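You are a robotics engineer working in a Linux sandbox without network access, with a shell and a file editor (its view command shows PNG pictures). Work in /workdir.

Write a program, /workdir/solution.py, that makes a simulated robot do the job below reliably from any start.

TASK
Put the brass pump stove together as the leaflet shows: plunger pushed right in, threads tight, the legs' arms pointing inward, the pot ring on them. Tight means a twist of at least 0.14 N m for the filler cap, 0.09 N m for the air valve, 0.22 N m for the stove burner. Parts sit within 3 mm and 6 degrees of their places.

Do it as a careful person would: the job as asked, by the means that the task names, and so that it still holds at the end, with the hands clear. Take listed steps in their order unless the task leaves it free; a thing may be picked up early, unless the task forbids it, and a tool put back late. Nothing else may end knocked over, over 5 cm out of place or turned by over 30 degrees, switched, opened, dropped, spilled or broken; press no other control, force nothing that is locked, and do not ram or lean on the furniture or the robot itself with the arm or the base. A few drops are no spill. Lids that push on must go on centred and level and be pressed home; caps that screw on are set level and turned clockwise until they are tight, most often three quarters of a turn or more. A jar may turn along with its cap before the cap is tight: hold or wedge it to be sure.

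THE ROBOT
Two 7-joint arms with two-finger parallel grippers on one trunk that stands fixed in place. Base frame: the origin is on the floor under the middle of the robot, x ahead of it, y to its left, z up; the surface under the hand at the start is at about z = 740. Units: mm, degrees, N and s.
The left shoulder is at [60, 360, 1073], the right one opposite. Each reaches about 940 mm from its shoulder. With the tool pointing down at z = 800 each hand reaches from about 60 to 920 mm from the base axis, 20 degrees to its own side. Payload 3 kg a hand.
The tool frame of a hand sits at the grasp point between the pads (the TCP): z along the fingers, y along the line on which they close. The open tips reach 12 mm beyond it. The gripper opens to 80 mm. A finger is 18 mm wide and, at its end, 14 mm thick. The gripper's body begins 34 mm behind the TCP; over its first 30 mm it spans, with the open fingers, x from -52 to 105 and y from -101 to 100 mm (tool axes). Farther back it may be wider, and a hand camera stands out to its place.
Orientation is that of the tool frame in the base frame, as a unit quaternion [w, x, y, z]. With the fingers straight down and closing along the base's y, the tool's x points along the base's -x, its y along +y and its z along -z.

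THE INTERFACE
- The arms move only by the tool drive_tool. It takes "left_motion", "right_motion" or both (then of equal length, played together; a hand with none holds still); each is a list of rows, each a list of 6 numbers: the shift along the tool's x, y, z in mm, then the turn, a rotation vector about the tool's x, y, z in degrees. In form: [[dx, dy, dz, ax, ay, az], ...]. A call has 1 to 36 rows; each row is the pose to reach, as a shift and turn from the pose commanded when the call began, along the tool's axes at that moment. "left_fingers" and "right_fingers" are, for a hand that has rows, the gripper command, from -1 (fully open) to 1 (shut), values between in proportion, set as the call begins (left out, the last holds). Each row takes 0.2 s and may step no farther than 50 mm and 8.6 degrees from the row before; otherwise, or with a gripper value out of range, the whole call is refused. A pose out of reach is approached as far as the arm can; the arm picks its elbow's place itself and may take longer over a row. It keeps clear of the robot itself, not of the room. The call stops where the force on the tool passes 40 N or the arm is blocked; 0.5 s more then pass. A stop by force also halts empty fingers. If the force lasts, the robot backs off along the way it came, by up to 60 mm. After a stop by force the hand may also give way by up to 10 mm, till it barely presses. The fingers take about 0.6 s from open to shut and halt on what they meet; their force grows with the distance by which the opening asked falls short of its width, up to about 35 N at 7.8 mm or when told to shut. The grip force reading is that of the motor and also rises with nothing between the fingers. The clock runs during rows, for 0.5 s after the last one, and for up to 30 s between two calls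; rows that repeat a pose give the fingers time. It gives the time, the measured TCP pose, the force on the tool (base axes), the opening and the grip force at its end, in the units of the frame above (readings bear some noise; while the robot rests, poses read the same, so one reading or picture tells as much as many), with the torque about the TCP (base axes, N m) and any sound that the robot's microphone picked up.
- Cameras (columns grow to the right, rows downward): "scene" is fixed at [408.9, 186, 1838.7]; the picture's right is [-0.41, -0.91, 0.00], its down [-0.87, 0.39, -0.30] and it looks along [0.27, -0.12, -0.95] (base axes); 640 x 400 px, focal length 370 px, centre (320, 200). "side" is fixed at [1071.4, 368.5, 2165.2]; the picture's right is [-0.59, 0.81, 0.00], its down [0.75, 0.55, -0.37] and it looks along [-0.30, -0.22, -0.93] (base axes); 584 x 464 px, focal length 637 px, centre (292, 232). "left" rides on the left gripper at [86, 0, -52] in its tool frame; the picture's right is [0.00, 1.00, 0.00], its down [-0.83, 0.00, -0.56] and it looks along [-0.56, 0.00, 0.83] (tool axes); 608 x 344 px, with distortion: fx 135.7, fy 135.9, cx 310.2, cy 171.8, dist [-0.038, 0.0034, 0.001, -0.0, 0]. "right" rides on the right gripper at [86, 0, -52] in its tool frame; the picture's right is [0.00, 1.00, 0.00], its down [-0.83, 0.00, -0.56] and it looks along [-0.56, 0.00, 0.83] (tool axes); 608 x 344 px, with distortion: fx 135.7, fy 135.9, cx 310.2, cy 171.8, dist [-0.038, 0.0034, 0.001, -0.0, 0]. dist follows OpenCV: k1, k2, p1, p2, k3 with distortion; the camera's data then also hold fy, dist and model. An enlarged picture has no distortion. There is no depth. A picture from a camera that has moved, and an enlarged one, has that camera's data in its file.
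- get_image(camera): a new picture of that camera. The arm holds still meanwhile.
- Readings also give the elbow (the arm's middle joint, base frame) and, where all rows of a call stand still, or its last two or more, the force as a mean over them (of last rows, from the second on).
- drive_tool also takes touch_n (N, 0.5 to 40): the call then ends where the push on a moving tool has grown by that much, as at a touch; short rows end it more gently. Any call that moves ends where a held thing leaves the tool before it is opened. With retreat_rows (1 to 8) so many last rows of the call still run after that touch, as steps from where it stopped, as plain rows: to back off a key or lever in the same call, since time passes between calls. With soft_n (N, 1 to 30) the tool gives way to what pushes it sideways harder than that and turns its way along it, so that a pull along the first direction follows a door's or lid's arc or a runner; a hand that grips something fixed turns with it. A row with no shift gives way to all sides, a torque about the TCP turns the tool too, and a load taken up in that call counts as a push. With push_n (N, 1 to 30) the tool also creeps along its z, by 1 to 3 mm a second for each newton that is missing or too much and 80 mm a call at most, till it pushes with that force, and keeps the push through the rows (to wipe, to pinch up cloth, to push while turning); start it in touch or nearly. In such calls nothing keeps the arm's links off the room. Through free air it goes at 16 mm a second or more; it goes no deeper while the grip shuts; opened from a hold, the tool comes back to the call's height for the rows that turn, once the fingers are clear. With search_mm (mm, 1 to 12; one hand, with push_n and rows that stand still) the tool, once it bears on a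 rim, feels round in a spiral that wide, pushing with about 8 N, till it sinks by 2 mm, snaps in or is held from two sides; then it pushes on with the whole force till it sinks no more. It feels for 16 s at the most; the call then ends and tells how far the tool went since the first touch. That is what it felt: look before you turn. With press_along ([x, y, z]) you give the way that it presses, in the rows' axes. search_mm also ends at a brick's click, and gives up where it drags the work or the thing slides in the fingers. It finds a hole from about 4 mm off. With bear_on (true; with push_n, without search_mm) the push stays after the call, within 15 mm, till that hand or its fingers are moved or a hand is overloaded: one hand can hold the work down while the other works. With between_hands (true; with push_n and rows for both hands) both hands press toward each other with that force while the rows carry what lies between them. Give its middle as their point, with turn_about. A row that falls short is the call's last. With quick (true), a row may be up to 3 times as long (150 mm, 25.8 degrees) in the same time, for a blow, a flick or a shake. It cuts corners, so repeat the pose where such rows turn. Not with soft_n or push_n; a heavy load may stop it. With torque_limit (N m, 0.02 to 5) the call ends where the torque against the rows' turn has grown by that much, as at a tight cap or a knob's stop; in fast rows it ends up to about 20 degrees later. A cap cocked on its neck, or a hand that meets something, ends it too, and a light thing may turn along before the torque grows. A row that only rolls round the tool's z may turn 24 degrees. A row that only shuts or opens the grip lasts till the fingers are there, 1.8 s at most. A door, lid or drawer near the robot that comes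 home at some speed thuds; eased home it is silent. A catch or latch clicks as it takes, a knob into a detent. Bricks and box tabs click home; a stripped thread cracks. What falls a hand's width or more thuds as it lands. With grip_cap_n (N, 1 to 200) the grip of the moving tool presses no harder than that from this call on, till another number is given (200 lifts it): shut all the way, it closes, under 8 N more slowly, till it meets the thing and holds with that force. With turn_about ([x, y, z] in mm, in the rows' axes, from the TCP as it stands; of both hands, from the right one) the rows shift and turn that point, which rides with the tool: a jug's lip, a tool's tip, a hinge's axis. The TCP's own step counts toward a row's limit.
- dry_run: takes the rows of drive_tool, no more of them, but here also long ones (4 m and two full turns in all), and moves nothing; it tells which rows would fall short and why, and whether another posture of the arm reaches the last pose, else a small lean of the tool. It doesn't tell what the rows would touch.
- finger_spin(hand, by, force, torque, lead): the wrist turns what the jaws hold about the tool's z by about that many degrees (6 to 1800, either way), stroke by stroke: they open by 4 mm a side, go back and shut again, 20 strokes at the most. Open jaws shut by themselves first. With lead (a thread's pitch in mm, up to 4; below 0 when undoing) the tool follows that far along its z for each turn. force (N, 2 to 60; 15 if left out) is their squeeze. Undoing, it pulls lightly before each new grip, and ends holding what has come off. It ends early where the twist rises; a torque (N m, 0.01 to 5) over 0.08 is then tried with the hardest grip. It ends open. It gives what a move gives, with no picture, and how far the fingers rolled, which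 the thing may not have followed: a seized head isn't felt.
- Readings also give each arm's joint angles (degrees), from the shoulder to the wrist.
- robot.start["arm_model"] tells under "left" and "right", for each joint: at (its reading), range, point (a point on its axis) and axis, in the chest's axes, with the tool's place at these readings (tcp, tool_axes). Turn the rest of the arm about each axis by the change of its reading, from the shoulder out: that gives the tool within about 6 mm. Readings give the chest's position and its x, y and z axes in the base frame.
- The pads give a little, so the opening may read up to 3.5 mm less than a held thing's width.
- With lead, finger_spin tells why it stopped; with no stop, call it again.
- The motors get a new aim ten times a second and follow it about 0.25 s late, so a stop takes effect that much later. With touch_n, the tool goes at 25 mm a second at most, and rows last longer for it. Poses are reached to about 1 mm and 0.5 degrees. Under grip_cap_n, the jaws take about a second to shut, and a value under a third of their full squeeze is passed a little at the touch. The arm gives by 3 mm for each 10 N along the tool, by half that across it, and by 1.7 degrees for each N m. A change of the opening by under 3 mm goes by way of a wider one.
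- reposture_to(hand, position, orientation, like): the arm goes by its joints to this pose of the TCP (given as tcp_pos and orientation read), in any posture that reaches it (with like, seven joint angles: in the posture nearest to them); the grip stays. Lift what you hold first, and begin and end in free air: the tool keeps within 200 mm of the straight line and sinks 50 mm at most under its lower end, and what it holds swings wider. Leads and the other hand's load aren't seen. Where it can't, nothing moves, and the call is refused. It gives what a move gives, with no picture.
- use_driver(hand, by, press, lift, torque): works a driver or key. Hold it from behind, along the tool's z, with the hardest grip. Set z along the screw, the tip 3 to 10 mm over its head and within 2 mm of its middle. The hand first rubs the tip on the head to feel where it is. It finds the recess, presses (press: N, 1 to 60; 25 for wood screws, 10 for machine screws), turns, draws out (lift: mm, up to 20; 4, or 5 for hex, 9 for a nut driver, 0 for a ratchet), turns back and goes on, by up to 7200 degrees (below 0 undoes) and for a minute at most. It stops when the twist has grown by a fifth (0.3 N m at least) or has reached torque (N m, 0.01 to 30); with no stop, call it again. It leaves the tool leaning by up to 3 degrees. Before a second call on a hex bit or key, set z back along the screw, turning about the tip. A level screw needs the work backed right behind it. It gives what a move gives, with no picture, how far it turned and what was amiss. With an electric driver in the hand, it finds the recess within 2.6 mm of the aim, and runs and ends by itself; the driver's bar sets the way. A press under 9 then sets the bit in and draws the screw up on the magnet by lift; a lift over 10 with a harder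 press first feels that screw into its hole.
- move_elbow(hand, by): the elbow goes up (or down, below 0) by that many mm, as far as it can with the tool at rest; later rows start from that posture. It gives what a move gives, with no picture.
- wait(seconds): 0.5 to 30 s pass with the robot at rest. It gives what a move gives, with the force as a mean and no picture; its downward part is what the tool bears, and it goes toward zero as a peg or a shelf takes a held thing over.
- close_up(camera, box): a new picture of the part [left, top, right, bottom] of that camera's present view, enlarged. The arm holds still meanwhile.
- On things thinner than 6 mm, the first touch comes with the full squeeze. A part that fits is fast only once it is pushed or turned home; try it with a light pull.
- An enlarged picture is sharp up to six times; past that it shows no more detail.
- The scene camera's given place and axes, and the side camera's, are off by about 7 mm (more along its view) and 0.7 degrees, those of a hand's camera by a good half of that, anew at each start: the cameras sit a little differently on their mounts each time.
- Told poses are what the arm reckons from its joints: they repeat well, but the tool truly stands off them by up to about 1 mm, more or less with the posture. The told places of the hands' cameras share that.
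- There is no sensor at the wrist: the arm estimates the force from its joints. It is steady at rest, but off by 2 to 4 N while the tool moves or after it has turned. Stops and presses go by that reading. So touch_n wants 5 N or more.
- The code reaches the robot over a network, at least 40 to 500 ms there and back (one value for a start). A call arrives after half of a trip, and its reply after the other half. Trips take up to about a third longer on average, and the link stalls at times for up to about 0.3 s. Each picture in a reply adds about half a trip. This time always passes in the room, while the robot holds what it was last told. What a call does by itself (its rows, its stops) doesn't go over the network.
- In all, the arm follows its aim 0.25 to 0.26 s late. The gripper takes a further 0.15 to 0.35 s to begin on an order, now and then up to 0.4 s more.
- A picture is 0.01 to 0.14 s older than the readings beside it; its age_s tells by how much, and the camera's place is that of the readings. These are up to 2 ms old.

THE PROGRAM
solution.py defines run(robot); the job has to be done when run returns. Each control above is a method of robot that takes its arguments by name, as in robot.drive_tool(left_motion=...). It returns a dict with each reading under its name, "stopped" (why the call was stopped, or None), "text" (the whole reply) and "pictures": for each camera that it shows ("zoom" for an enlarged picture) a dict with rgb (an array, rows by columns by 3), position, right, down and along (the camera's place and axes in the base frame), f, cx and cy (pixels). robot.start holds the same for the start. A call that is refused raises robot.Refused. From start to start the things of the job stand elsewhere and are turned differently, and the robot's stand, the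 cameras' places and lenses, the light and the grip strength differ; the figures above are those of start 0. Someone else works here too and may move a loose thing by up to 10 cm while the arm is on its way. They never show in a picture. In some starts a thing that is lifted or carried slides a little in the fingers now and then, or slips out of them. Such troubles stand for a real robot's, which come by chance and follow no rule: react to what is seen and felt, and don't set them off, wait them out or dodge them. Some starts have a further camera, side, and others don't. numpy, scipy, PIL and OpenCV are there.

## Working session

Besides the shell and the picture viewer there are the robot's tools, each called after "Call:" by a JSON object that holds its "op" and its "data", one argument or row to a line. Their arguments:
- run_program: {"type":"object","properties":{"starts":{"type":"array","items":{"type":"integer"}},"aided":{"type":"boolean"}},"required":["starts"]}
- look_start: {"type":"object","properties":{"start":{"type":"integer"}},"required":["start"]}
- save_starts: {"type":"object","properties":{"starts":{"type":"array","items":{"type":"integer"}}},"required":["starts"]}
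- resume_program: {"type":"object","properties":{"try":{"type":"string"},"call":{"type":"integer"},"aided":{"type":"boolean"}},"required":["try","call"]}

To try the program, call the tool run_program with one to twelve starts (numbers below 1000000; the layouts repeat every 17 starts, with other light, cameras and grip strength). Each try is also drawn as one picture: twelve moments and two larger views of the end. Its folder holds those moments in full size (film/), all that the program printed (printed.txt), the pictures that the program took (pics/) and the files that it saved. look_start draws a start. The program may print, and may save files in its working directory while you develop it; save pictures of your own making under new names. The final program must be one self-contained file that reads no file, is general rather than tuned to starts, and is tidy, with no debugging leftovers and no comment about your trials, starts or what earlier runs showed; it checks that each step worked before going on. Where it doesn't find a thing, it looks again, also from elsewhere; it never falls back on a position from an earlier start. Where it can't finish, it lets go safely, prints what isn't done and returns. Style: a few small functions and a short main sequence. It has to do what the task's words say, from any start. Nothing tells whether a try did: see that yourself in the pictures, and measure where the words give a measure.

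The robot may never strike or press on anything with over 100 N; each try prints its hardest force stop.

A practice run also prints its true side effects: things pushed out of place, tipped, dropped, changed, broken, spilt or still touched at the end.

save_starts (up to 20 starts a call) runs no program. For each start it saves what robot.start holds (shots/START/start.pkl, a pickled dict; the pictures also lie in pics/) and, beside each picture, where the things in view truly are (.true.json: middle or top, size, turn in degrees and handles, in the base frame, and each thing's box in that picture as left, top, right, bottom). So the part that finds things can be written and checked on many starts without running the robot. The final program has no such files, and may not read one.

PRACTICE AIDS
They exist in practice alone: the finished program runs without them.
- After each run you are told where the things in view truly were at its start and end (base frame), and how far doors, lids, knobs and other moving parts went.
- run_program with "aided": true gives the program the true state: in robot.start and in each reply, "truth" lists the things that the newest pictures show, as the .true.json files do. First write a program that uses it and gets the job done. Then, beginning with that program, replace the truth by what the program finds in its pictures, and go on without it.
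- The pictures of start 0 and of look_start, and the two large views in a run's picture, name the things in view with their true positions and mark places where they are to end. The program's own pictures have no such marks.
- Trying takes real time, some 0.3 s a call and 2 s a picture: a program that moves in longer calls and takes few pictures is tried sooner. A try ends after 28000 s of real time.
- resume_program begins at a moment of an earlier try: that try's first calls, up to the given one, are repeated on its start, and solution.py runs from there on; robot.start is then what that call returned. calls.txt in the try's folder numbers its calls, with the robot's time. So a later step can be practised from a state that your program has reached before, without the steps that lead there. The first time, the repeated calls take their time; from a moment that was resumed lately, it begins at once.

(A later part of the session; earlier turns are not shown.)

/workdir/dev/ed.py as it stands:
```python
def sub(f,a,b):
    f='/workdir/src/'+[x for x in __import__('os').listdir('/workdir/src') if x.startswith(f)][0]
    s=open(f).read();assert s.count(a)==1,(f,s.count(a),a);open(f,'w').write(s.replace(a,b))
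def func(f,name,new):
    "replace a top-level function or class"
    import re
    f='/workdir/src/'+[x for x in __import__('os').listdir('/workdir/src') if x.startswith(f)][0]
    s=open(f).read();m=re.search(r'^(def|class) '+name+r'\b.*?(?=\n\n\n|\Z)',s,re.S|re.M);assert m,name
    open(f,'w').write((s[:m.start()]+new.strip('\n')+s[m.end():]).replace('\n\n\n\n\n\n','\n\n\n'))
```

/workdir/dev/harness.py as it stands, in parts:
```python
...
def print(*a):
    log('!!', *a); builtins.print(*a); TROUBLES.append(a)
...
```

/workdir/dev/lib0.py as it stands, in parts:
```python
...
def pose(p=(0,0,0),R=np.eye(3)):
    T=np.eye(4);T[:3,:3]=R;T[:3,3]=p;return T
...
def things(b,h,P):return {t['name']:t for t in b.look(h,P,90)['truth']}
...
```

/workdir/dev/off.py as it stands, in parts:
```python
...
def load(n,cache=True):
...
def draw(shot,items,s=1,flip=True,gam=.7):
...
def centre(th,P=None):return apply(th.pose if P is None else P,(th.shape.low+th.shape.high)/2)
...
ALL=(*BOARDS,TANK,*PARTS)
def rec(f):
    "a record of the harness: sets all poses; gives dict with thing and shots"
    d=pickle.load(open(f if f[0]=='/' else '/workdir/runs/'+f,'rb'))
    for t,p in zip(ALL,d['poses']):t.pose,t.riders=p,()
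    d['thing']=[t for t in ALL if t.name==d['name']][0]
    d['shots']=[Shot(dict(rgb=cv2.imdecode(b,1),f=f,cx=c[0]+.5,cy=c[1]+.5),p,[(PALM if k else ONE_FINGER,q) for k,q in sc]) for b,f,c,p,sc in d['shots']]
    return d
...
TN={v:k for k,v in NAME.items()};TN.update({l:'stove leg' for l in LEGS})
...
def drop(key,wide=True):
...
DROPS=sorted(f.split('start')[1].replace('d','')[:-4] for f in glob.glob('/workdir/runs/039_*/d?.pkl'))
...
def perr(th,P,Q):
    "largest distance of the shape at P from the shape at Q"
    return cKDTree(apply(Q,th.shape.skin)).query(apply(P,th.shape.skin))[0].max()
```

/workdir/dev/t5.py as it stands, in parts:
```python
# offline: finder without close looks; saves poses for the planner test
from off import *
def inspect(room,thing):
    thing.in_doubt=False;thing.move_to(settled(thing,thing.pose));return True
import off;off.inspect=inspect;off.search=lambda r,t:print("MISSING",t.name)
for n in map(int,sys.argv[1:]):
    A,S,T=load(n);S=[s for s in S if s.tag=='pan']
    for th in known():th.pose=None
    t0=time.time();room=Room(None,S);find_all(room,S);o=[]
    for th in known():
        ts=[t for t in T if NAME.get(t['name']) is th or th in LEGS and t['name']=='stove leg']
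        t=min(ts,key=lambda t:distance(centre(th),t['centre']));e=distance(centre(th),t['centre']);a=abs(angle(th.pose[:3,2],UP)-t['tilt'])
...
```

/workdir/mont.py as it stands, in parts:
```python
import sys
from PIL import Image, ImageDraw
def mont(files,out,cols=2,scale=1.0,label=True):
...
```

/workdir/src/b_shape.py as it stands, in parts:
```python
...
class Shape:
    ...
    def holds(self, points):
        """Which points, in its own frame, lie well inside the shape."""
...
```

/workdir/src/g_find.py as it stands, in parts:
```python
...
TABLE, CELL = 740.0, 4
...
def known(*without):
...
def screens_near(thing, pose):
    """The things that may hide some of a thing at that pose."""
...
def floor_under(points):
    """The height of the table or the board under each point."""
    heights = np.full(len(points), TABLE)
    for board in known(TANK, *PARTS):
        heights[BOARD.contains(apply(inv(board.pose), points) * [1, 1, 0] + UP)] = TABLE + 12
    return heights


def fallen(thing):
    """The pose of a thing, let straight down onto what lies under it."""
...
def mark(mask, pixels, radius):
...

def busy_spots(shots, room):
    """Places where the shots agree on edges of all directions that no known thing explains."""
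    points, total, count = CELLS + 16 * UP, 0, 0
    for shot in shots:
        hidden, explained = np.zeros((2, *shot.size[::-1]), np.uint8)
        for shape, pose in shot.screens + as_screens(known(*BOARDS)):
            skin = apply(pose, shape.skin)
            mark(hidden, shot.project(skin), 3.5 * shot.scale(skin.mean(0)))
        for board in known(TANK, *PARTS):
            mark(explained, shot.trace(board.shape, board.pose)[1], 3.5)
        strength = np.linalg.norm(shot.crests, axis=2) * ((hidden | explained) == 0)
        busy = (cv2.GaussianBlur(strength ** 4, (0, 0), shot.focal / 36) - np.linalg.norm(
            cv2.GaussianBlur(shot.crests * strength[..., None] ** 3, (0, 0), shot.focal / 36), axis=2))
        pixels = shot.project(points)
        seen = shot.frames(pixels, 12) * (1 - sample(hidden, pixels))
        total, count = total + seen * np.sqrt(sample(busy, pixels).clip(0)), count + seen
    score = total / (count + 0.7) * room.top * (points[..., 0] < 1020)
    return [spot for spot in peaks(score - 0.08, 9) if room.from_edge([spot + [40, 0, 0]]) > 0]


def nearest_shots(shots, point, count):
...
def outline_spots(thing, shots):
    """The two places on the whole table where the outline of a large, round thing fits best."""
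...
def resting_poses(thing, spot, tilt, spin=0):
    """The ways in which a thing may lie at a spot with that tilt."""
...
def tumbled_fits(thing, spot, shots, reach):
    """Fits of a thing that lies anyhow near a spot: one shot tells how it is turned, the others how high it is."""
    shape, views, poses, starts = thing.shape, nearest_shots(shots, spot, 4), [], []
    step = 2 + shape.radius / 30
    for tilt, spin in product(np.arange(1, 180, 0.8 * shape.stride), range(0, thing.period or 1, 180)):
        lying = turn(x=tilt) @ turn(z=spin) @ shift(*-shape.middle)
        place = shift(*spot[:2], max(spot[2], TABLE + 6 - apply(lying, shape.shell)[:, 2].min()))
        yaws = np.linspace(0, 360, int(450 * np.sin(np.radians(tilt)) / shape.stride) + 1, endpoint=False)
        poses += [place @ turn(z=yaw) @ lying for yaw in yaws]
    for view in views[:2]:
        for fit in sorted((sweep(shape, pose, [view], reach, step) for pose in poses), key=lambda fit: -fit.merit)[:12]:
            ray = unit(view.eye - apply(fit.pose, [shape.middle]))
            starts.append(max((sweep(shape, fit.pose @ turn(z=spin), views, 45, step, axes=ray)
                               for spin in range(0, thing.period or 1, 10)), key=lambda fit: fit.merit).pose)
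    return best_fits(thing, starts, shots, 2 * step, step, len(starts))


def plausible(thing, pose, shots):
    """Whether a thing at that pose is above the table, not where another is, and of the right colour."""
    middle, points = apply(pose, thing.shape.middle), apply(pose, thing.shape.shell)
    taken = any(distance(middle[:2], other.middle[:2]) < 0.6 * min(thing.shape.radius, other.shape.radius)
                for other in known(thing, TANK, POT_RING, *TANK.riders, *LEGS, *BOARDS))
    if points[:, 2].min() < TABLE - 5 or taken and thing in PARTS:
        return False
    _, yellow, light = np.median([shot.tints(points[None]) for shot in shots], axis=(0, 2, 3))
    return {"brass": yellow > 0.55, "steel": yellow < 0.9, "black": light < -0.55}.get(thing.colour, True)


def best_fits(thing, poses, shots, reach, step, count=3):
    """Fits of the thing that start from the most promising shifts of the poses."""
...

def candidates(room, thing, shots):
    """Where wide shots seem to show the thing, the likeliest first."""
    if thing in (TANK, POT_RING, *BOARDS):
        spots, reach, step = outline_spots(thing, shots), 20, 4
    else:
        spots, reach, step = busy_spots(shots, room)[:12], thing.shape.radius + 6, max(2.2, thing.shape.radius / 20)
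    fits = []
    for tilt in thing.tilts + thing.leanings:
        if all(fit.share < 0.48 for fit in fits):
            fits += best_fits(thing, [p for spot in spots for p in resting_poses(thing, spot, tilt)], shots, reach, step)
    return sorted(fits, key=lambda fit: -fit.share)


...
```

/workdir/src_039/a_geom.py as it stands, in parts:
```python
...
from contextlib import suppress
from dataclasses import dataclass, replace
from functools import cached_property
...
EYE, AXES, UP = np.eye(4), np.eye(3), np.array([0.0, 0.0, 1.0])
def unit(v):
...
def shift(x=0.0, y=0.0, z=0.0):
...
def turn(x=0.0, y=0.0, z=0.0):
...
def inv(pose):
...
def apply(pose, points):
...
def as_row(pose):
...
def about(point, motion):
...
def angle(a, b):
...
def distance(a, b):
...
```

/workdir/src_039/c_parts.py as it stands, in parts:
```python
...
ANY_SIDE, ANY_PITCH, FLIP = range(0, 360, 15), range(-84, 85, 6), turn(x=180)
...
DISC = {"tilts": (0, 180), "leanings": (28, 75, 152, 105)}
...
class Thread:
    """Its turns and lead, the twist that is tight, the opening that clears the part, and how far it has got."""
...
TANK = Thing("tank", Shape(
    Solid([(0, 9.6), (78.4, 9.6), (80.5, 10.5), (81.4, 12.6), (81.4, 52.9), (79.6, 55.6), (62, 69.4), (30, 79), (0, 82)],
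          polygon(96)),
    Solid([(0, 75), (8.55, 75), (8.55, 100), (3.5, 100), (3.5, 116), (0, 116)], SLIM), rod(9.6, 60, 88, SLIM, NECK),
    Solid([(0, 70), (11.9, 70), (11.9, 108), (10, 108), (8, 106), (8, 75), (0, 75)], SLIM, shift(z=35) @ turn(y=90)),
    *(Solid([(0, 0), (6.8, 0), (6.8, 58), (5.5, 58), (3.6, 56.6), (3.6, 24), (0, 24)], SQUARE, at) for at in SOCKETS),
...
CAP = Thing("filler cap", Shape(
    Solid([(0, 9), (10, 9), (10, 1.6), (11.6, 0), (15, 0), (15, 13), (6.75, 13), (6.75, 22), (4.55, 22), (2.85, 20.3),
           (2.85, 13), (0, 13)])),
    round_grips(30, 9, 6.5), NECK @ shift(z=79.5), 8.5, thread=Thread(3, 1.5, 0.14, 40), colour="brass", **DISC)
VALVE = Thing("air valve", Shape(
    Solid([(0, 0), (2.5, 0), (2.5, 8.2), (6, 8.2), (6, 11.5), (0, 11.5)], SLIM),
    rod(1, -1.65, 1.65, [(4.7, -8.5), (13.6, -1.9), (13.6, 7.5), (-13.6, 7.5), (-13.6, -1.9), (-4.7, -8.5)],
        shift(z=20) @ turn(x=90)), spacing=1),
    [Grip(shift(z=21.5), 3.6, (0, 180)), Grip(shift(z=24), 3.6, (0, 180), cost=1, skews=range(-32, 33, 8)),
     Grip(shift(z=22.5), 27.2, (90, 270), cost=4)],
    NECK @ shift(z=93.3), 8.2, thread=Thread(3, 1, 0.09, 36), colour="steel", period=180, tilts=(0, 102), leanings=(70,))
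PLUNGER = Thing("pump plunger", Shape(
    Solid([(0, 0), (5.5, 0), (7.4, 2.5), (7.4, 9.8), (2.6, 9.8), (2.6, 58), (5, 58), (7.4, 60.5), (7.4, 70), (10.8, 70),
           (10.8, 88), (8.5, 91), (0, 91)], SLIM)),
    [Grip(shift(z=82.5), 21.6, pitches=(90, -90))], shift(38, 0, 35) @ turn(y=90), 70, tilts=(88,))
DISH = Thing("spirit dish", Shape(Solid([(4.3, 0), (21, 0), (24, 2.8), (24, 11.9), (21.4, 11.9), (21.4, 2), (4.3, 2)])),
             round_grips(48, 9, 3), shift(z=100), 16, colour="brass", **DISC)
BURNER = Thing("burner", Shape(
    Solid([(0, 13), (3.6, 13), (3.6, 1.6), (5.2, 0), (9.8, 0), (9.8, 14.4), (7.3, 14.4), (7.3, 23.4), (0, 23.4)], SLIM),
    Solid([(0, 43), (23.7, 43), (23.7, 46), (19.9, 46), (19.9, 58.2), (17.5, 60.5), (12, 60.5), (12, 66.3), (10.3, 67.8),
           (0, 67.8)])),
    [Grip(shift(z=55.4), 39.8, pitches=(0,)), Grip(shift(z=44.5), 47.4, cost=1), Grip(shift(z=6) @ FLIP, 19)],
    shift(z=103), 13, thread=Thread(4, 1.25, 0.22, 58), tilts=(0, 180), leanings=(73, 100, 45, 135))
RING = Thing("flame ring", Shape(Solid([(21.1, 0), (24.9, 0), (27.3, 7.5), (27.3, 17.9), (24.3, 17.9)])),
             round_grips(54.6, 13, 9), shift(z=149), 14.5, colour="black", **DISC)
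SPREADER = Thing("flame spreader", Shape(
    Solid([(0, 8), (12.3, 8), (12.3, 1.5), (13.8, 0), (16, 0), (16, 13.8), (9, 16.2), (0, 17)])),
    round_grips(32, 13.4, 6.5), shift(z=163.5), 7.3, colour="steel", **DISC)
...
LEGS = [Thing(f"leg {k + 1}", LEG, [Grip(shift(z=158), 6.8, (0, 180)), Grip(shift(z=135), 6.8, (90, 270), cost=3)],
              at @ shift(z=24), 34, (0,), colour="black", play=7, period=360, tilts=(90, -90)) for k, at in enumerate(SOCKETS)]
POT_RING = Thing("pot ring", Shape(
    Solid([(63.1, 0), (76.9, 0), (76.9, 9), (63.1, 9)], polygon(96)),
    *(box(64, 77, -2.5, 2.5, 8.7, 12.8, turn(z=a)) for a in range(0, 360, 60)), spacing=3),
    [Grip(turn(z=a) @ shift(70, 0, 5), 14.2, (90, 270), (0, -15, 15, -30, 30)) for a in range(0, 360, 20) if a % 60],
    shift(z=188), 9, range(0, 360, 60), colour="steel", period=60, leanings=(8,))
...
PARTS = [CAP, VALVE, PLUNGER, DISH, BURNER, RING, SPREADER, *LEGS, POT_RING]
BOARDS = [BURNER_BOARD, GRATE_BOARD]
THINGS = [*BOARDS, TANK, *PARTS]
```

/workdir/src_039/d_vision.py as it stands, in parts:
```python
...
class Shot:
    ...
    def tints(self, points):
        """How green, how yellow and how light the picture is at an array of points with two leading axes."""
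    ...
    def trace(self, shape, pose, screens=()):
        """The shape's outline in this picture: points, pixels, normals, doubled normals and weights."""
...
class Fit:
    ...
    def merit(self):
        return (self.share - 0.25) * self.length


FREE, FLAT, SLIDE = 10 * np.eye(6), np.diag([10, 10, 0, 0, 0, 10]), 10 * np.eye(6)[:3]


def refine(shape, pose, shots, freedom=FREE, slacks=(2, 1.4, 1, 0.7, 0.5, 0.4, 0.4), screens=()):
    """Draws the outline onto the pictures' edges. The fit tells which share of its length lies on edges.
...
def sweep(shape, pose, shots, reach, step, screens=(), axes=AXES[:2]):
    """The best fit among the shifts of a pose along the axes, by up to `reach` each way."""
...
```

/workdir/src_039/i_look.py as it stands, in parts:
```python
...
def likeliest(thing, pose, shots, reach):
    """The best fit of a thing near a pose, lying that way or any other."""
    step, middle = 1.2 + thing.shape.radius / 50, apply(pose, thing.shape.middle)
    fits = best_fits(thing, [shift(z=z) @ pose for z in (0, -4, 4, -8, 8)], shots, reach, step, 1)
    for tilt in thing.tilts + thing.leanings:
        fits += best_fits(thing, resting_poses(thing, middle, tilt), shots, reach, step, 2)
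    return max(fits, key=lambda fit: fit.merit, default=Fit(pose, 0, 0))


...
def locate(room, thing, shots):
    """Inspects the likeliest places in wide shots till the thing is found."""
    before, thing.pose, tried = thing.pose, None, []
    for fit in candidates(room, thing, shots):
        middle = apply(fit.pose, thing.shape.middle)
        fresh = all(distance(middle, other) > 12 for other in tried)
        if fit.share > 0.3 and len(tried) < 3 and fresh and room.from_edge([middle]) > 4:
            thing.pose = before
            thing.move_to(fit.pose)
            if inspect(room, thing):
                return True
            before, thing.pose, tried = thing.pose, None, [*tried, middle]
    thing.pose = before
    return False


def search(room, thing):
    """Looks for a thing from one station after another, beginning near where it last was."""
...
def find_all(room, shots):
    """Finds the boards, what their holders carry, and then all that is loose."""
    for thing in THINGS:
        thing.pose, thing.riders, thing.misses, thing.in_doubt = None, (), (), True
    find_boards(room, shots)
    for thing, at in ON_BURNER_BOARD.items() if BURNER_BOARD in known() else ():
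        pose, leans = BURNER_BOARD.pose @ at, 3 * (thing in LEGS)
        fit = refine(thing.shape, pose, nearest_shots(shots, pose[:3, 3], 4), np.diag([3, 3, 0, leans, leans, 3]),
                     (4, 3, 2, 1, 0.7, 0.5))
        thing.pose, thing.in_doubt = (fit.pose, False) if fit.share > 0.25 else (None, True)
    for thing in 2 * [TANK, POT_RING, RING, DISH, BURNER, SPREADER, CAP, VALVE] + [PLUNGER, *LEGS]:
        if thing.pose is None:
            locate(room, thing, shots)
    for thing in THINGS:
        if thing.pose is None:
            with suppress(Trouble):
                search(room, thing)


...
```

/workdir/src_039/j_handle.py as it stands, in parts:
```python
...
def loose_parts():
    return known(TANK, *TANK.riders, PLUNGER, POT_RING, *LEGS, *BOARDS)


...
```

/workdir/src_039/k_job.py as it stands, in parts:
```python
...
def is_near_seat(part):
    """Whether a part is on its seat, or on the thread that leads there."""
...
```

View /workdir/v/a.png

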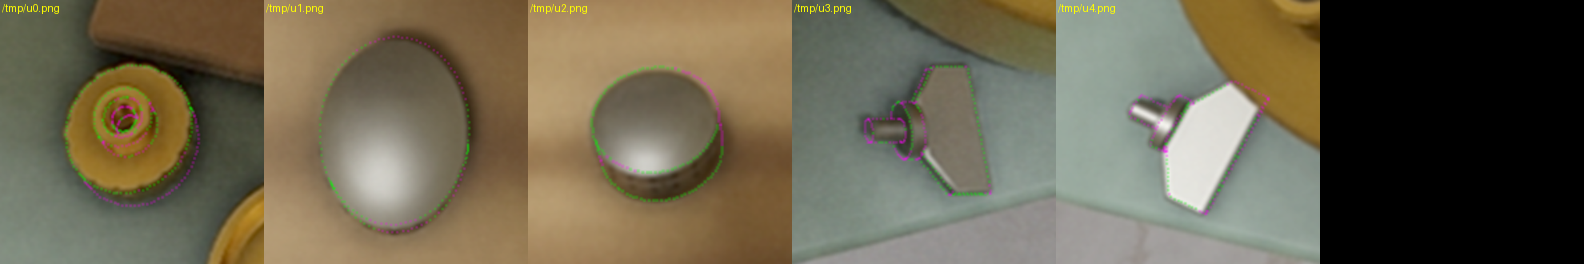

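```bash
cd /workdir/dev; export OMP_NUM_THREADS=1; python - <<'EOF'
from ed import *
sub('g','''        for fit in sorted((sweep(shape, pose, [view], reach, step) for pose in poses), key=lambda fit: -fit.merit)[:12]:
''','''        rough = [sweep(shape, pose, [view], reach, step) for pose in poses]
        for fit in sorted(rough, key=lambda fit: -fit.share * fit.length ** 0.3)[:14]:
''')
sub('g','views, 45, step, axes=ray)','views, 45 * (len(views) > 1), step, axes=ray)')
func('g','plausible','''def plausible(thing, pose, shots):
    """Whether a thing at that pose is above the table, not where another is, and of the right colour."""
    middle, points = apply(pose, thing.shape.middle), apply(pose, thing.shape.skin)
    taken = any(distance(middle[:2], other.middle[:2]) < 0.6 * min(thing.shape.radius, other.shape.radius)
                for other in known(thing, TANK, POT_RING, *TANK.riders, *LEGS, *BOARDS))
    sunk = sum(other.shape.holds(apply(inv(other.pose), points + 2 * UP)).mean() for other in known(thing, *thing.riders))
    if points[:, 2].min() < TABLE - 5 or thing in PARTS and (sunk > 0.2 or taken and thing.shape.radius < 40):
        return False
    _, yellow, light = np.median([shot.tints(points[None]) for shot in shots], axis=(0, 2, 3))
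    return {"brass": yellow > 0.55, "steel": yellow < 0.9, "black": light < -0.55}.get(thing.colour, True)
''')
func('g','candidates','''def candidates(room, thing, shots, hints):
    """Where wide shots seem to show the thing, the likeliest first. It may also lie high up, at one of the hints."""
    busy, fits = busy_spots(shots, room), []
    if thing in (TANK, POT_RING, *BOARDS):
        spots, reach, step = outline_spots(thing, shots), 20, 4
    else:
        spots, reach, step = busy[:12], thing.shape.radius + 6, max(2.2, thing.shape.radius / 20)
    for tilt in thing.tilts + thing.leanings:
        if all(fit.share < 0.48 for fit in fits):
            fits += best_fits(thing, [p for spot in spots for p in resting_poses(thing, spot, tilt)], shots, reach, step)
    for spot in busy[:4] + hints if thing in PARTS else ():
        if all(fit.share < 0.48 for fit in fits):
            fits += tumbled_fits(thing, spot, shots, thing.shape.radius + 6)
    return sorted(fits, key=lambda fit: -fit.share)
''')
sub('i','''    before, thing.pose, tried = thing.pose, None, []
    for fit in candidates(room, thing, shots):''','''    hints = [thing.middle] if thing in known() else []
    before, thing.pose, tried = thing.pose, None, []
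    for fit in candidates(room, thing, shots, hints):''')
sub('i','''    return max(fits, key=lambda fit: fit.merit, default=Fit(pose, 0, 0))''','''    if thing in PARTS and all(fit.share < 0.55 for fit in fits):
        fits += tumbled_fits(thing, middle, shots, reach)
    return max(fits, key=lambda fit: fit.merit, default=Fit(pose, 0, 0))''')
sub('c','''thread=Thread(3, 1.5, 0.14, 40), colour="brass", **DISC)''','''thread=Thread(3, 1.5, 0.14, 40), colour="brass",
    tilts=(0, 180), leanings=(28, 134, 90))''')
sub('c','tilts=(0, 102)','tilts=(0, 104)')
# order of definitions
import re
f='/workdir/src/g_find.py';s=open(f).read()
m=re.search(r'def tumbled_fits.*?\n\n\n',s,re.S);t=m.group(0);s=s.replace(t,'').replace('def candidates(',t+'def candidates(');open(f,'w').write(s)
EOF
cat > u7.py <<'EOF'
# whole chain on the drop set: candidates in 3 / 8 wide shots, then the close views
from off import *
cv2.setNumThreads(1)
keys=[k for k in DROPS if k[-1] in sys.argv[2]] if '/' not in sys.argv[2] else sys.argv[2:]
for key in keys[int(sys.argv[1])::2]:
    d=drop(key);th=d['thing']
    if th.pose is None or not d['shots']:continue
    for t in ALL:
        if t.pose is not None and t.pose[2,3]<700:t.pose=None
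    G,mid=th.pose,th.middle;th.pose=None;last=apply(d['guess'],th.shape.middle);t0=time.time()
    W=sorted(d['wide'],key=lambda s:distance(s.eye+[86,0,0],last));o=[];hit=None
    for S in (W[:3],W):
        tried=[]
        for f in candidates(d['room'],th,S,[last]):
            m=apply(f.pose,th.shape.middle)
            if f.share>.3 and len(tried)<3 and all(distance(m,x)>12 for x in tried):
                tried.append(m);o.append('%.2f(e%d,l%d)'%(f.share,perr(th,f.pose,G),f.length))
                if distance(m,mid)<16+th.shape.radius/8:hit=f;break
        if hit:break
        o.append('|')
    ok=False
    if hit:
        b=likeliest(th,hit.pose,d['shots'],16+th.shape.radius/8);o.append('close %.2f e%.1f'%(b.share,perr(th,b.pose,G)));ok=b.share>.45 and perr(th,b.pose,G)<3.2
    print('ok' if ok and len(o)==2 else 'OK' if ok else 'BAD',key,th.name,d['t']['tilt'],*o,'t%d'%(time.time()-t0),flush=True)
EOF
(python u7.py 0 012345678 > /tmp/o0.txt 2>&1 & python u7.py 1 012345678 > /tmp/o1.txt 2>&1; wait) & sleep 560; cat /tmp/o?.txt | grep -v "^ok"; cat /tmp/o?.txt | grep -c "^ok"
```

```text
BAD 35/8 pot ring 23 0.66(e4,l1937) close 0.57 e4.4 t58
OK 38/1 air valve 104 0.39(e441,l133) 0.37(e2,l412) close 0.49 e0.3 t15
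BAD 38/7 leg 1 90 0.57(e13,l917) close 0.47 e10.9 t26
BAD 49/7 leg 1 73 0.62(e44,l679) close 0.36 e64.3 t26
BAD 35/7 leg 1 76 0.59(e226,l496) 0.52(e204,l561) 0.48(e203,l566) | | t415
32
```

```bash
cd /workdir/dev; export OMP_NUM_THREADS=1; sleep 200; cat /tmp/o?.txt | grep -v "^ok"; cat /tmp/o?.txt | grep -c "^ok"; pkill -f u7.py; python - <<'EOF'
from ed import *
func('g','tumbled_fits','''def respun_fits(thing, fits, shots):
    """The fits, and the best of them spun about the thing's axis or turned end for end where that fits well."""
    if not (fits and thing.period and thing in PARTS):
        return fits
    shape, pose = thing.shape, max(fits, key=lambda fit: fit.merit).pose
    rough = [sweep(shape, pose @ about(shape.middle, end) @ turn(z=spin), shots, shape.radius / 2, 1.5, axes=pose[None, :3, 2])
             for end, spin in product((EYE, FLIP), np.arange(0, thing.period, shape.stride / 4))]
    return fits + best_fits(thing, [fit.pose for fit in sorted(rough, key=lambda fit: -fit.merit)[:6]], shots, 0, 1.5, 6)


def tumbled_fits(thing, spot, shots, reach):
    """Fits of a thing that lies anyhow near a spot: one shot tells how it is turned, the others how high it is."""
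    shape, views, poses, starts = thing.shape, nearest_shots(shots, spot, 4), [], []
    step = 2 + shape.radius / 30
    for tilt, spin in product(np.arange(1, 180, 0.8 * shape.stride), range(0, thing.period or 1, 180)):
        lying = turn(x=tilt) @ turn(z=spin) @ shift(*-shape.middle)
        place = shift(*spot[:2], max(spot[2], TABLE + 6 - apply(lying, shape.shell)[:, 2].min()))
        yaws = np.linspace(0, 360, int(450 * np.sin(np.radians(tilt)) / shape.stride) + 1, endpoint=False)
        poses += [place @ turn(z=yaw) @ lying for yaw in yaws]
    for view in views[:2]:
        rough = [sweep(shape, pose, [view], reach, step) for pose in poses]
        for fit in sorted(rough, key=lambda fit: -fit.share * fit.length ** 0.3)[:12 + len(poses) // 20]:
            ray = unit(view.eye - apply(fit.pose, [shape.middle]))
            starts.append(sweep(shape, fit.pose, views, 45 * (len(views) > 1), step, axes=ray).pose)
    return respun_fits(thing, best_fits(thing, starts, shots, 2 * step, step, 24), views)
''')
sub('i','''    if thing in PARTS and all(fit.share < 0.55 for fit in fits):
''','''    fits = respun_fits(thing, fits, shots)
    if thing in PARTS and all(fit.share < 0.55 for fit in fits):
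''')
sub('g','''def busy_spots(shots, room):
    """Places where the shots agree on edges of all directions that no known thing explains."""''','''def unexplained(shot):
    """A copy of the shot that lacks the thin edges along the outlines of the known things."""
    rest, explained = copy(shot), np.zeros(shot.size[::-1], np.uint8)
    for thing in known():
        mark(explained, shot.trace(thing.shape, thing.pose)[1], 3.5)
    rest.crests, rest.fields = shot.crests * (explained == 0)[..., None], {}
    return rest


def busy_spots(shots, room):
    """Places beside the known things where the shots agree on edges of all directions."""''')
sub('g','''        hidden, explained = np.zeros((2, *shot.size[::-1]), np.uint8)
''','''        hidden = np.zeros(shot.size[::-1], np.uint8)
''')
sub('g','''        for board in known(TANK, *PARTS):
            mark(explained, shot.trace(board.shape, board.pose)[1], 3.5)
        strength = np.linalg.norm(shot.crests, axis=2) * ((hidden | explained) == 0)''','''        strength = np.linalg.norm(shot.crests, axis=2) * (hidden == 0)''')
sub('g','''    busy, fits = busy_spots(shots, room), []''','''    shots = [unexplained(shot) for shot in shots]
    busy, fits = busy_spots(shots, room), []''')
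sub('a','from dataclasses','from copy import copy\nfrom dataclasses')
EOF
(timeout 370 python u7.py 0 78 > /tmp/o0.txt 2>&1 & timeout 370 python u7.py 1 78 > /tmp/o1.txt 2>&1; wait); echo; cat /tmp/o?.txt
```

```text
BAD 35/8 pot ring 23 0.66(e4,l1937) close 0.57 e4.4 t58
OK 38/1 air valve 104 0.39(e441,l133) 0.37(e2,l412) close 0.49 e0.3 t15
BAD 38/7 leg 1 90 0.57(e13,l917) close 0.47 e10.9 t26
BAD 49/7 leg 1 73 0.62(e44,l679) close 0.36 e64.3 t26
BAD 35/7 leg 1 76 0.59(e226,l496) 0.52(e204,l561) 0.48(e203,l566) | | t415
32

ok 35/7 leg 1 76 0.71(e46,l945) close 0.65 e0.1 t76
ok 37/7 leg 1 2 0.57(e0,l996) close 0.61 e0.0 t85
BAD 38/7 leg 1 90 0.57(e13,l917) close 0.47 e11.7 t26
ok 40/7 leg 1 2 0.56(e0,l1058) close 0.56 e0.0 t84
ok 44/8 pot ring 5 0.65(e2,l3566) close 0.72 e2.9 t3
ok 49/7 leg 1 73 0.48(e47,l908) close 0.64 e1.0 t23
ok 50/7 leg 1 90 0.63(e1,l1214) close 0.68 e0.4 t26
ok 35/8 pot ring 23 0.66(e4,l1934) close 0.56 e2.9 t21
ok 37/8 pot ring 7 0.64(e0,l2995) close 0.66 e3.0 t3
BAD 38/8 pot ring 33 0.65(e4,l1841) close 0.56 e4.3 t20
ok 40/8 pot ring 0 0.64(e0,l3458) close 0.68 e2.9 t3
BAD 47/7 leg 1 85 0.33(e42,l463) close 0.43 e6.3 t174
ok 49/8 pot ring 7 0.62(e2,l3379) close 0.66 e2.9 t3
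BAD 50/8 pot ring 32 0.70(e3,l2542) close 0.55 e4.4 t26
```

```bash
cd /workdir/dev; export OMP_NUM_THREADS=1; cat > u8.py <<'EOF'
from off import *
cv2.setNumThreads(1);fs=[]
for key in sys.argv[1:]:
    d=drop(key,False);th=d['thing'];G=th.pose;S=d['shots']
    for t in ALL:
        if t.pose is not None and t.pose[2,3]<700:t.pose=None
    g=refine(th.shape,G,S,FREE,(.5,),screens_near(th,G))
    F=respun_fits(th,[Fit(G@turn(z=17),0,1)],S)[1:]
    print(key,'GT %.2f l%d m%d'%(g.share,g.length,g.merit),centre(th,G)-d['t']['centre'],'low',apply(G,th.shape.skin)[:,2].min().round(1),[('%.2f l%d m%d'%(f.share,f.length,f.merit),as_row(inv(G)@f.pose).round().astype(int).tolist()) for f in F[:4]])
    for s in S:
        fs.append(f'/tmp/u{len(fs)}.png');cv2.imwrite(fs[-1],draw(s,[(th.shape,G)],1)[...,::-1])
os.system('python /workdir/mont.py /workdir/v/a.png 3 1 '+' '.join(fs[:6]))
EOF
python u8.py 38/7 47/7 50/8 38/8
```

```text
38/7 GT 0.52 l865 m237 [-2.15  2.63  3.32] low 731.5 []
47/7 GT 0.46 l853 m176 [ 0.42 -2.48 -1.73] low 736.8 [('0.43 l863 m152', [0, 0, 0, 0, 0, -4]), ('0.43 l862 m156', [0, 0, 0, 0, 0, -5]), ('0.42 l866 m150', [0, 0, 0, 0, 0, -4]), ('0.44 l857 m166', [0, 0, 0, 0, 0, 0])]
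50/8 GT 0.55 l2444 m736 [ 0.96 -0.03 -1.03] low 738.0 [('0.55 l2066 m622', [0, 0, 9, -180, -7, 0]), ('0.55 l2060 m625', [0, 0, 9, -178, 25, 0]), ('0.55 l2440 m720', [0, 0, 0, 0, 0, 60]), ('0.55 l2058 m626', [0, 0, 9, -178, 23, 0])]
38/8 GT 0.55 l2301 m697 [0.06 0.94 0.67] low 740.0 [('0.54 l2302 m672', [0, 0, 0, 0, 0, 60]), ('0.49 l2290 m542', [0, 0, 0, 0, 0, 64]), ('0.49 l2290 m538', [0, 0, 0, 0, 0, 64]), ('0.54 l2302 m665', [0, 0, 0, 0, 0, 60])]
```

View /workdir/v/a.png

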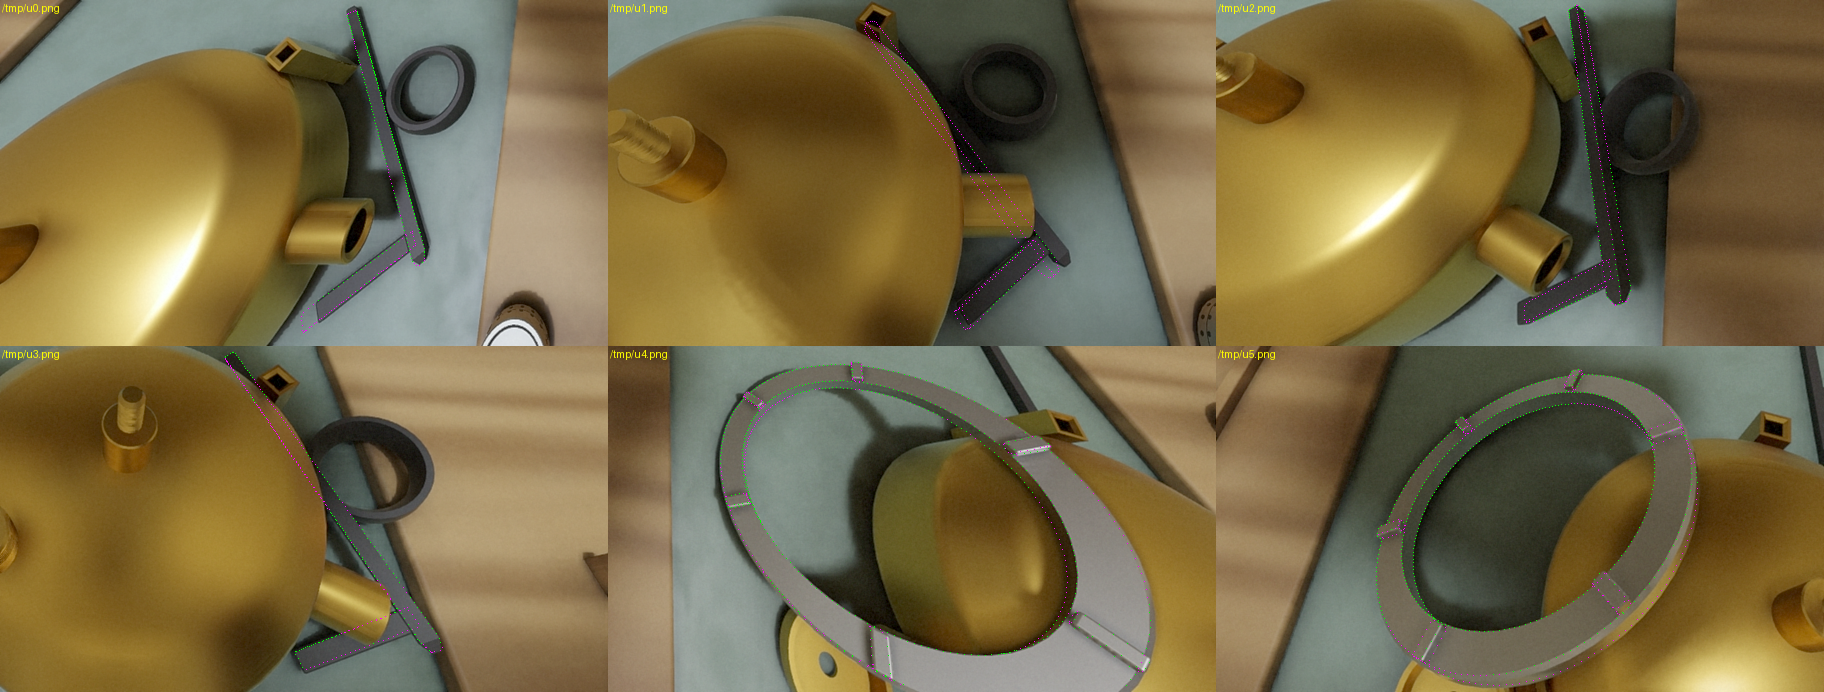

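```bash
cd /workdir/dev; export OMP_NUM_THREADS=1; (python u7.py 0 0123456 > /tmp/o0.txt 2>&1 & python u7.py 1 0123456 > /tmp/o1.txt 2>&1; wait); cat /tmp/o?.txt | grep -v "^ok"; cat /tmp/o?.txt | grep -c "^ok"
```

```text
BAD 40/1 air valve 61 0.42(e268,l94) 0.38(e285,l113) 0.38(e17,l243) close 0.42 e6.3 t18
46
```

```bash
cd /workdir/dev; export OMP_NUM_THREADS=1; mkdir -p /tmp/fb; for n in 0 2 3 4 5 7 8 9 11 12 14 16; do cp ../runs/020_start$n/found.pkl /tmp/fb/$n.pkl; done; (python t5.py 0 2 3 4 5 7 & python t5.py 8 9 11 12 14 16; wait) 2>&1; for n in 0 2 3 4 5 7 8 9 11 12 14 16; do cp /tmp/fb/$n.pkl ../runs/020_start$n/found.pkl; done; cat t6.py
```

```text
0 t41 14 [-628.  644.] 
8 t49 14 [-576.  696.] 
9 t34 14 [-624.  644.] flame spreader e4.4 a178
2 t43 14 [-628.  648.] 
11 t38 14 [-576.  696.] filler cap e3.6 a2
3 t45 14 [-524.  748.] 
4 t32 14 [-576.  696.] 
12 t51 14 [-624.  644.] 
5 t42 14 [-624.  644.] 
14 t33 14 [-576.  696.] flame spreader e0.8 a180
16 t25 14 [-628.  648.] 
7 t26 14 [-624.  644.] 
# offline: whole job with a perfect kinematic robot and no vision
from off import *
import off
def fake_drive(s,rows,**o):
    rows=np.array(rows,float);d=np.diff(np.r_[np.zeros((1,6)),rows],axis=0)
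    assert len(rows)<=36 and np.linalg.norm(d[:,:3],axis=1).max()<=50,rows
    R=Rotation.from_rotvec(np.r_[np.zeros((1,3)),rows[:,3:]],degrees=True);m=np.degrees((R[:-1].inv()*R[1:]).magnitude()).max()
    assert m<=(8.6 if np.abs(rows[:,3:5]).max()>0 else 24),m
    CL[0]+=.2*len(rows)+.8;s.note_pose(s.pose@as_pose(rows[-1]+[0,0,0,0,0,0]))
    if sys._getframe(2).f_code.co_name=='lower':s.note_pose(s.pose@s.hold@shift(*3*np.array(sys._getframe(2).f_locals["goal"].axis))@inv(s.hold))
    return False
def fake_fingers(s,opening,force=200):
    L=sys._getframe(1).f_locals;CL[0]+=1.5
    s.width=min(opening,80) or (L.get('grasp') or L['part'].grips[0]).width
def fake_roll(s,deg,lead=0,**o):
    r=real_roll(s,deg,lead,**o);return r
real_roll=Arm.roll;Arm.drive,Arm.set_fingers,Arm.roll=fake_drive,fake_fingers,fake_roll;Arm.shoot=lambda s,*a:type('S',(),dict(eye=(s.pose@MOUNT)[:3,3],pose=s.pose@MOUNT))
off.is_tight=lambda p,t:p.thread.to_go<-10;Arm.raise_elbow=lambda s:0
off.track=lambda *a,**k:None
def fake_inspect(room,thing):
    arm=min(room.arms,key=lambda arm:distance(arm.shoulder,thing.middle));arm.open_wide()
    for pose in viewpoints(room,arm,thing):travel(room,arm,pose)
    thing.in_doubt=False;thing.move_to(settled(thing,thing.pose));return True
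off.inspect=fake_inspect
def wrapf(name,show):
    f=getattr(off,name)
    def g(*a,**k):
        r=f(*a,**k);O.append(show(r,*a));return r
    setattr(off,name,g)
short=lambda t:t.name.split()[-1][:4] if t is not POT_RING else 'pot'
lean=lambda a:('^%d'%angle(a.pose[:3,2],-UP))*int(angle(a.pose[:3,2],-UP)>4)
wrapf('take',lambda r,room,t,g:'%s:%s%s%s'%(short(t),g.arm.side[0].upper(),lean(g.arm),'!'*int(g.opening<g.width+10)))
wrapf('carry',lambda r,room,a,goals:'>'+lean(a)+('(%d,%d,%d)'%(*r.pose[:2,3],heading(r.pose[:3,0])))*int(r.pose[2,3]<760 and a.load not in LEGS))
wrapf('drag_board',lambda r,room,p:'(%d,%d)'%tuple(p[:2,3]))
O=[];CL=[0]
def once(room,step,*things):
    try:return step(room,*things) or True
    except Trouble as e:O.append("TROUBLE "+str(e))
off.persist=once
def from_ck(name):
    d=pickle.load(open('/workdir/runs/%s/ck%s.pkl'%tuple(name.split(':')),'rb'));room=Room.__new__(Room);room.__dict__=d['room'];r=FakeRobot(0);room.arms=[Arm(r,s) for s in('left','right')]
    for t,(p,k,q) in zip(ALL,d['things']):t.pose,t.riders,t.in_doubt=p,tuple(ALL[i] for i in k),q
    for a,o,s in zip(room.arms,room.arms[::-1],d['arms']):a.other=o;a.pose,a.width,a.mount=s['pose'],s['width'],s['mount']
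    return r,room
def setup(n):
    if ':' in str(n):return from_ck(n)
    n=int(n)
    r=FakeRobot(n);arms=[Arm(r,s) for s in('left','right')];arms[0].other,arms[1].other=arms[::-1]
    for a in arms:a.pose=a.home
    like={1:3,15:3,6:0,10:0,13:0}.get(n,n);P,R=pickle.load(open(f'/workdir/runs/020_start{like}/found.pkl','rb'));room=Room.__new__(Room);room.__dict__=dict(R,board_home=None,walls=R['walls']+[-12,12]);room.arms=arms
    for t in (*BOARDS,TANK,*PARTS):t.pose,t.riders=P.get(t.name),()
    T={}
    for f in glob.glob(f'/workdir/shots/{n}/pics/*.true.json'):
        j=json.load(open(f))
        for t in (j if isinstance(j,list) else j['things']):T[t['name']]=t
    for k,t in T.items():
        th=NAME.get(k)
        if th and (like!=n or t['tilt']==180 or th.pose is None or th is VALVE):
            th.pose=tpose(t)
            if t['tilt']==73:th.pose=shift(*t['centre'])@turn(z=100)@turn(x=73)@shift(z=-34)
            th.pose=settled(th,th.pose)
    for t,at in ON_BURNER_BOARD.items():t.pose=BURNER_BOARD.pose@at
    for t in known():t.in_doubt=False
    return r,room
for n in sys.argv[1:] if __name__=='__main__' else []:
    O.clear();CL[0]=0;t0=time.time();r,room=setup(n)
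    off.survey=lambda r:(room,[]);off.find_all=lambda room,s:[fake_inspect(room,t) for t in(TANK,POT_RING,RING,DISH,BURNER,SPREADER,CAP,VALVE) if ':' not in n];off.print=lambda *a:0
    try:run(r)
    except Trouble as e:O.append('FATAL '+str(e))
    print(n,'cpu%d sim%d'%(time.time()-t0,CL[0]),' '.join(O).replace(' >','>').replace('> ',' '),flush=True)
```

```bash
cd /workdir/dev; export OMP_NUM_THREADS=1; python - <<'EOF'
from ed import *
sub('d','''        return (self.share - 0.25) * self.length
''','''        return (self.share - 0.25) * self.length

    @property
    def promise(self):
        return self.share * self.length ** 0.3
''')
sub('g','key=lambda fit: -fit.share * fit.length ** 0.3','key=lambda fit: -fit.promise')
sub('g','    return sorted(fits, key=lambda fit: -fit.share)','    return sorted(fits, key=lambda fit: -fit.promise)')
EOF
cat > u9.py <<'EOF'
# false positives: look for another thing in the close views of a dropped one
from off import *
cv2.setNumThreads(1);rng=np.random.default_rng(int(sys.argv[1]));R={}
for key in DROPS[int(sys.argv[1])::2]:
    d=drop(key,False);a=d['thing']
    if a.pose is None or not d['shots'] or key[-1]>'6':continue
    for t in ALL:
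        if t.pose is not None and t.pose[2,3]<700:t.pose=None
    for th in rng.permutation([t for t in (CAP,VALVE,VALVE,DISH,RING,SPREADER,BURNER) if t is not a])[:2]:
        to=unit((TANK.middle-a.middle)*[1,1,0]);keep=th.pose
        th.pose=shift(*a.middle+rng.uniform(0,25)*to);th.pose=fallen(th);S=d['shots']
        b=likeliest(th,th.pose,S,16+th.shape.radius/8);sc=screens_near(th,b.pose)
        singly=[refine(th.shape,b.pose,[s],FREE,(.5,),sc) for s in S];R.setdefault(th.name,[]).append(round(100*b.share))
        if b.share>.4:print(key,a.name,'->',th.name,'%.2f'%b.share,[('%.2f'%f.share,round(f.length/th.shape.radius,1)) for f in singly],'tilt%d'%angle(b.pose[:3,2],UP),apply(b.pose,th.shape.middle)-a.middle,flush=True)
        th.pose=keep
for k,v in R.items():print(k,sorted(v))
EOF
(timeout 570 python u9.py 0 & timeout 570 python u9.py 1; wait) 2>&1 | sed 's/np.float64//g'
```

```text
flame ring [0, 0, 0, 0, 0, 0, 17, 23, 33]
spirit dish [0, 0, 0, 0, 0, 14, 22, 32]
air valve [0, 0, 0, 10, 15, 19, 22, 23, 24, 25, 27, 27, 31, 35]
filler cap [0, 0, 0, 25, 25, 30]
flame spreader [0, 13, 21, 23, 25]
burner [12, 14, 15, 18, 18, 24]
burner [13, 17, 18, 19, 20, 21, 30]
filler cap [0, 0, 0, 0, 0, 0, 0, 17, 20, 25]
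air valve [0, 18, 20, 21, 22, 23, 23, 25, 25, 25, 30]
spirit dish [0, 0, 0, 0, 0, 0, 0, 0, 12, 16, 20]
flame spreader [0, 18, 19, 32, 38]
flame ring [0, 0]
```

```bash
cd /workdir/dev; export OMP_NUM_THREADS=1; python - <<'EOF'
from ed import *
sub('g','''    if points[:, 2].min() < TABLE - 5 or thing in PARTS and (sunk > 0.2 or taken and thing.shape.radius < 40):''','''    if points[:, 2].min() < TABLE - 5 or thing in SMALL_PARTS and (taken or sunk > 0.2):''')
sub('g','''for other in known(thing, TANK, POT_RING, *TANK.riders, *LEGS, *BOARDS))''','''for other in known(thing, *TANK.riders) if other in SMALL_PARTS)''')
sub('c','''BOARDS = [''','''SMALL_PARTS = [RING, DISH, BURNER, SPREADER, CAP, VALVE]
BOARDS = [''')
sub('i','2 * [TANK, POT_RING, RING, DISH, BURNER, SPREADER, CAP, VALVE]','2 * [TANK, POT_RING, *SMALL_PARTS]')
sub('j','''    return known(TANK, *TANK.riders, PLUNGER, POT_RING, *LEGS, *BOARDS)''','''    return [part for part in known(*TANK.riders) if part in SMALL_PARTS]''')
EOF
cat > u10.py <<'EOF'
# replay recorded inspections
from off import *
cv2.setNumThreads(1);n=0
for d in list(glob.glob('/workdir/runs/%s/s[0-9]*.pkl'%sys.argv[2]))[int(sys.argv[1])::2]:
    if pickle.load(open(d,'rb'))['tag']!='inspect':continue
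    f=d;d=rec(d);th=d['thing']
    if th not in PARTS:continue
    TANK.riders=tuple(p for p in PARTS if p is not th and p.pose is not None and TANK.pose is not None and is_near_seat(p))
    th.pose=d['before'];b=likeliest(th,th.pose,d['shots'],16+th.shape.radius/8);n+=1
    ts=[t for t in d['truth'] if t['name']==TN[th]];e=min([distance(centre(th,b.pose),t['centre']) for t in ts]+[99]);e0=min([distance(centre(th,d['after']),t['centre']) for t in ts]+[99])
    tl=ts and abs(angle(b.pose[:3,2],UP)-ts[0]['tilt'])
    if (b.share>.4 and (e>3 or tl>8)) or (b.share<.46 and min(e,e0)<20):print(f[14:],th.name,'%.2f e%.1f was%.1f'%(b.share,e,e0),tl,flush=True)
print(n)
EOF
(timeout 570 python u10.py 0 '03[3-8]*' & timeout 570 python u10.py 1 '03[3-8]*'; wait) 2>&1
```

```text
035_start28/s0061.pkl pot ring 0.45 e0.9 was0.9 0.04062399324246435
035_start28/s0528.pkl flame spreader 0.17 e38.5 was0.8 112.71570294883209
034_start9/s0317.pkl pump plunger 0.66 e3.2 was3.0 1.8010752114168866
033_start7/s0080.pkl flame spreader 0.46 e24.8 was24.8 0.37266519001675086
038_start18/s0400.pkl air valve 0.35 e14.8 was30.2 20.905632986472895
038_start18/s0390.pkl air valve 0.38 e17.7 was30.2 23.34300692755808
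107
117
```

```bash
cd /workdir/dev; export OMP_NUM_THREADS=1; cat > u11.py <<'EOF'
from off import *
fs=[]
for f in sys.argv[1:]:
    d=rec(f);th=d['thing'];P=d['after'];pts=apply(P,th.shape.skin)
    print(f,[t for t in d['truth'] if t['name']==TN[th]][0]['centre'],apply(d['before'],th.shape.middle),plausible(th,P,d['shots']),[(o.name,round(float(o.shape.holds(apply(inv(o.pose),pts+2*UP)).mean()),2)) for o in known(th) if o.shape.holds(apply(inv(o.pose),pts+2*UP)).any()],np.median([s.tints(pts[None]) for s in d['shots']],axis=(0,2,3)),np.median([s.tints(apply(P,th.shape.shell)[None]) for s in d['shots']],axis=(0,2,3)))
    for s in d['shots']:
        fs.append(f'/tmp/u{len(fs)}.png');cv2.imwrite(fs[-1],draw(s,[(th.shape,P)],1)[...,::-1])
os.system('python /workdir/mont.py /workdir/v/a.png 2 .8 '+' '.join(fs))
EOF
python u11.py 035_start28/s0528.pkl 038_start18/s0400.pkl
```

```text
035_start28/s0528.pkl [861.0, -193.0, 748.0] [ 843.87 -162.8   752.36] True [] [-0.17  0.41 -0.84] [-0.19  0.42 -0.97]
038_start18/s0400.pkl [741.0, 471.0, 760.0] [762.06 449.57 763.4 ] True [('pot ring', 0.16)] [-0.25  0.44 -0.48] [-0.22  0.39 -0.42]
```

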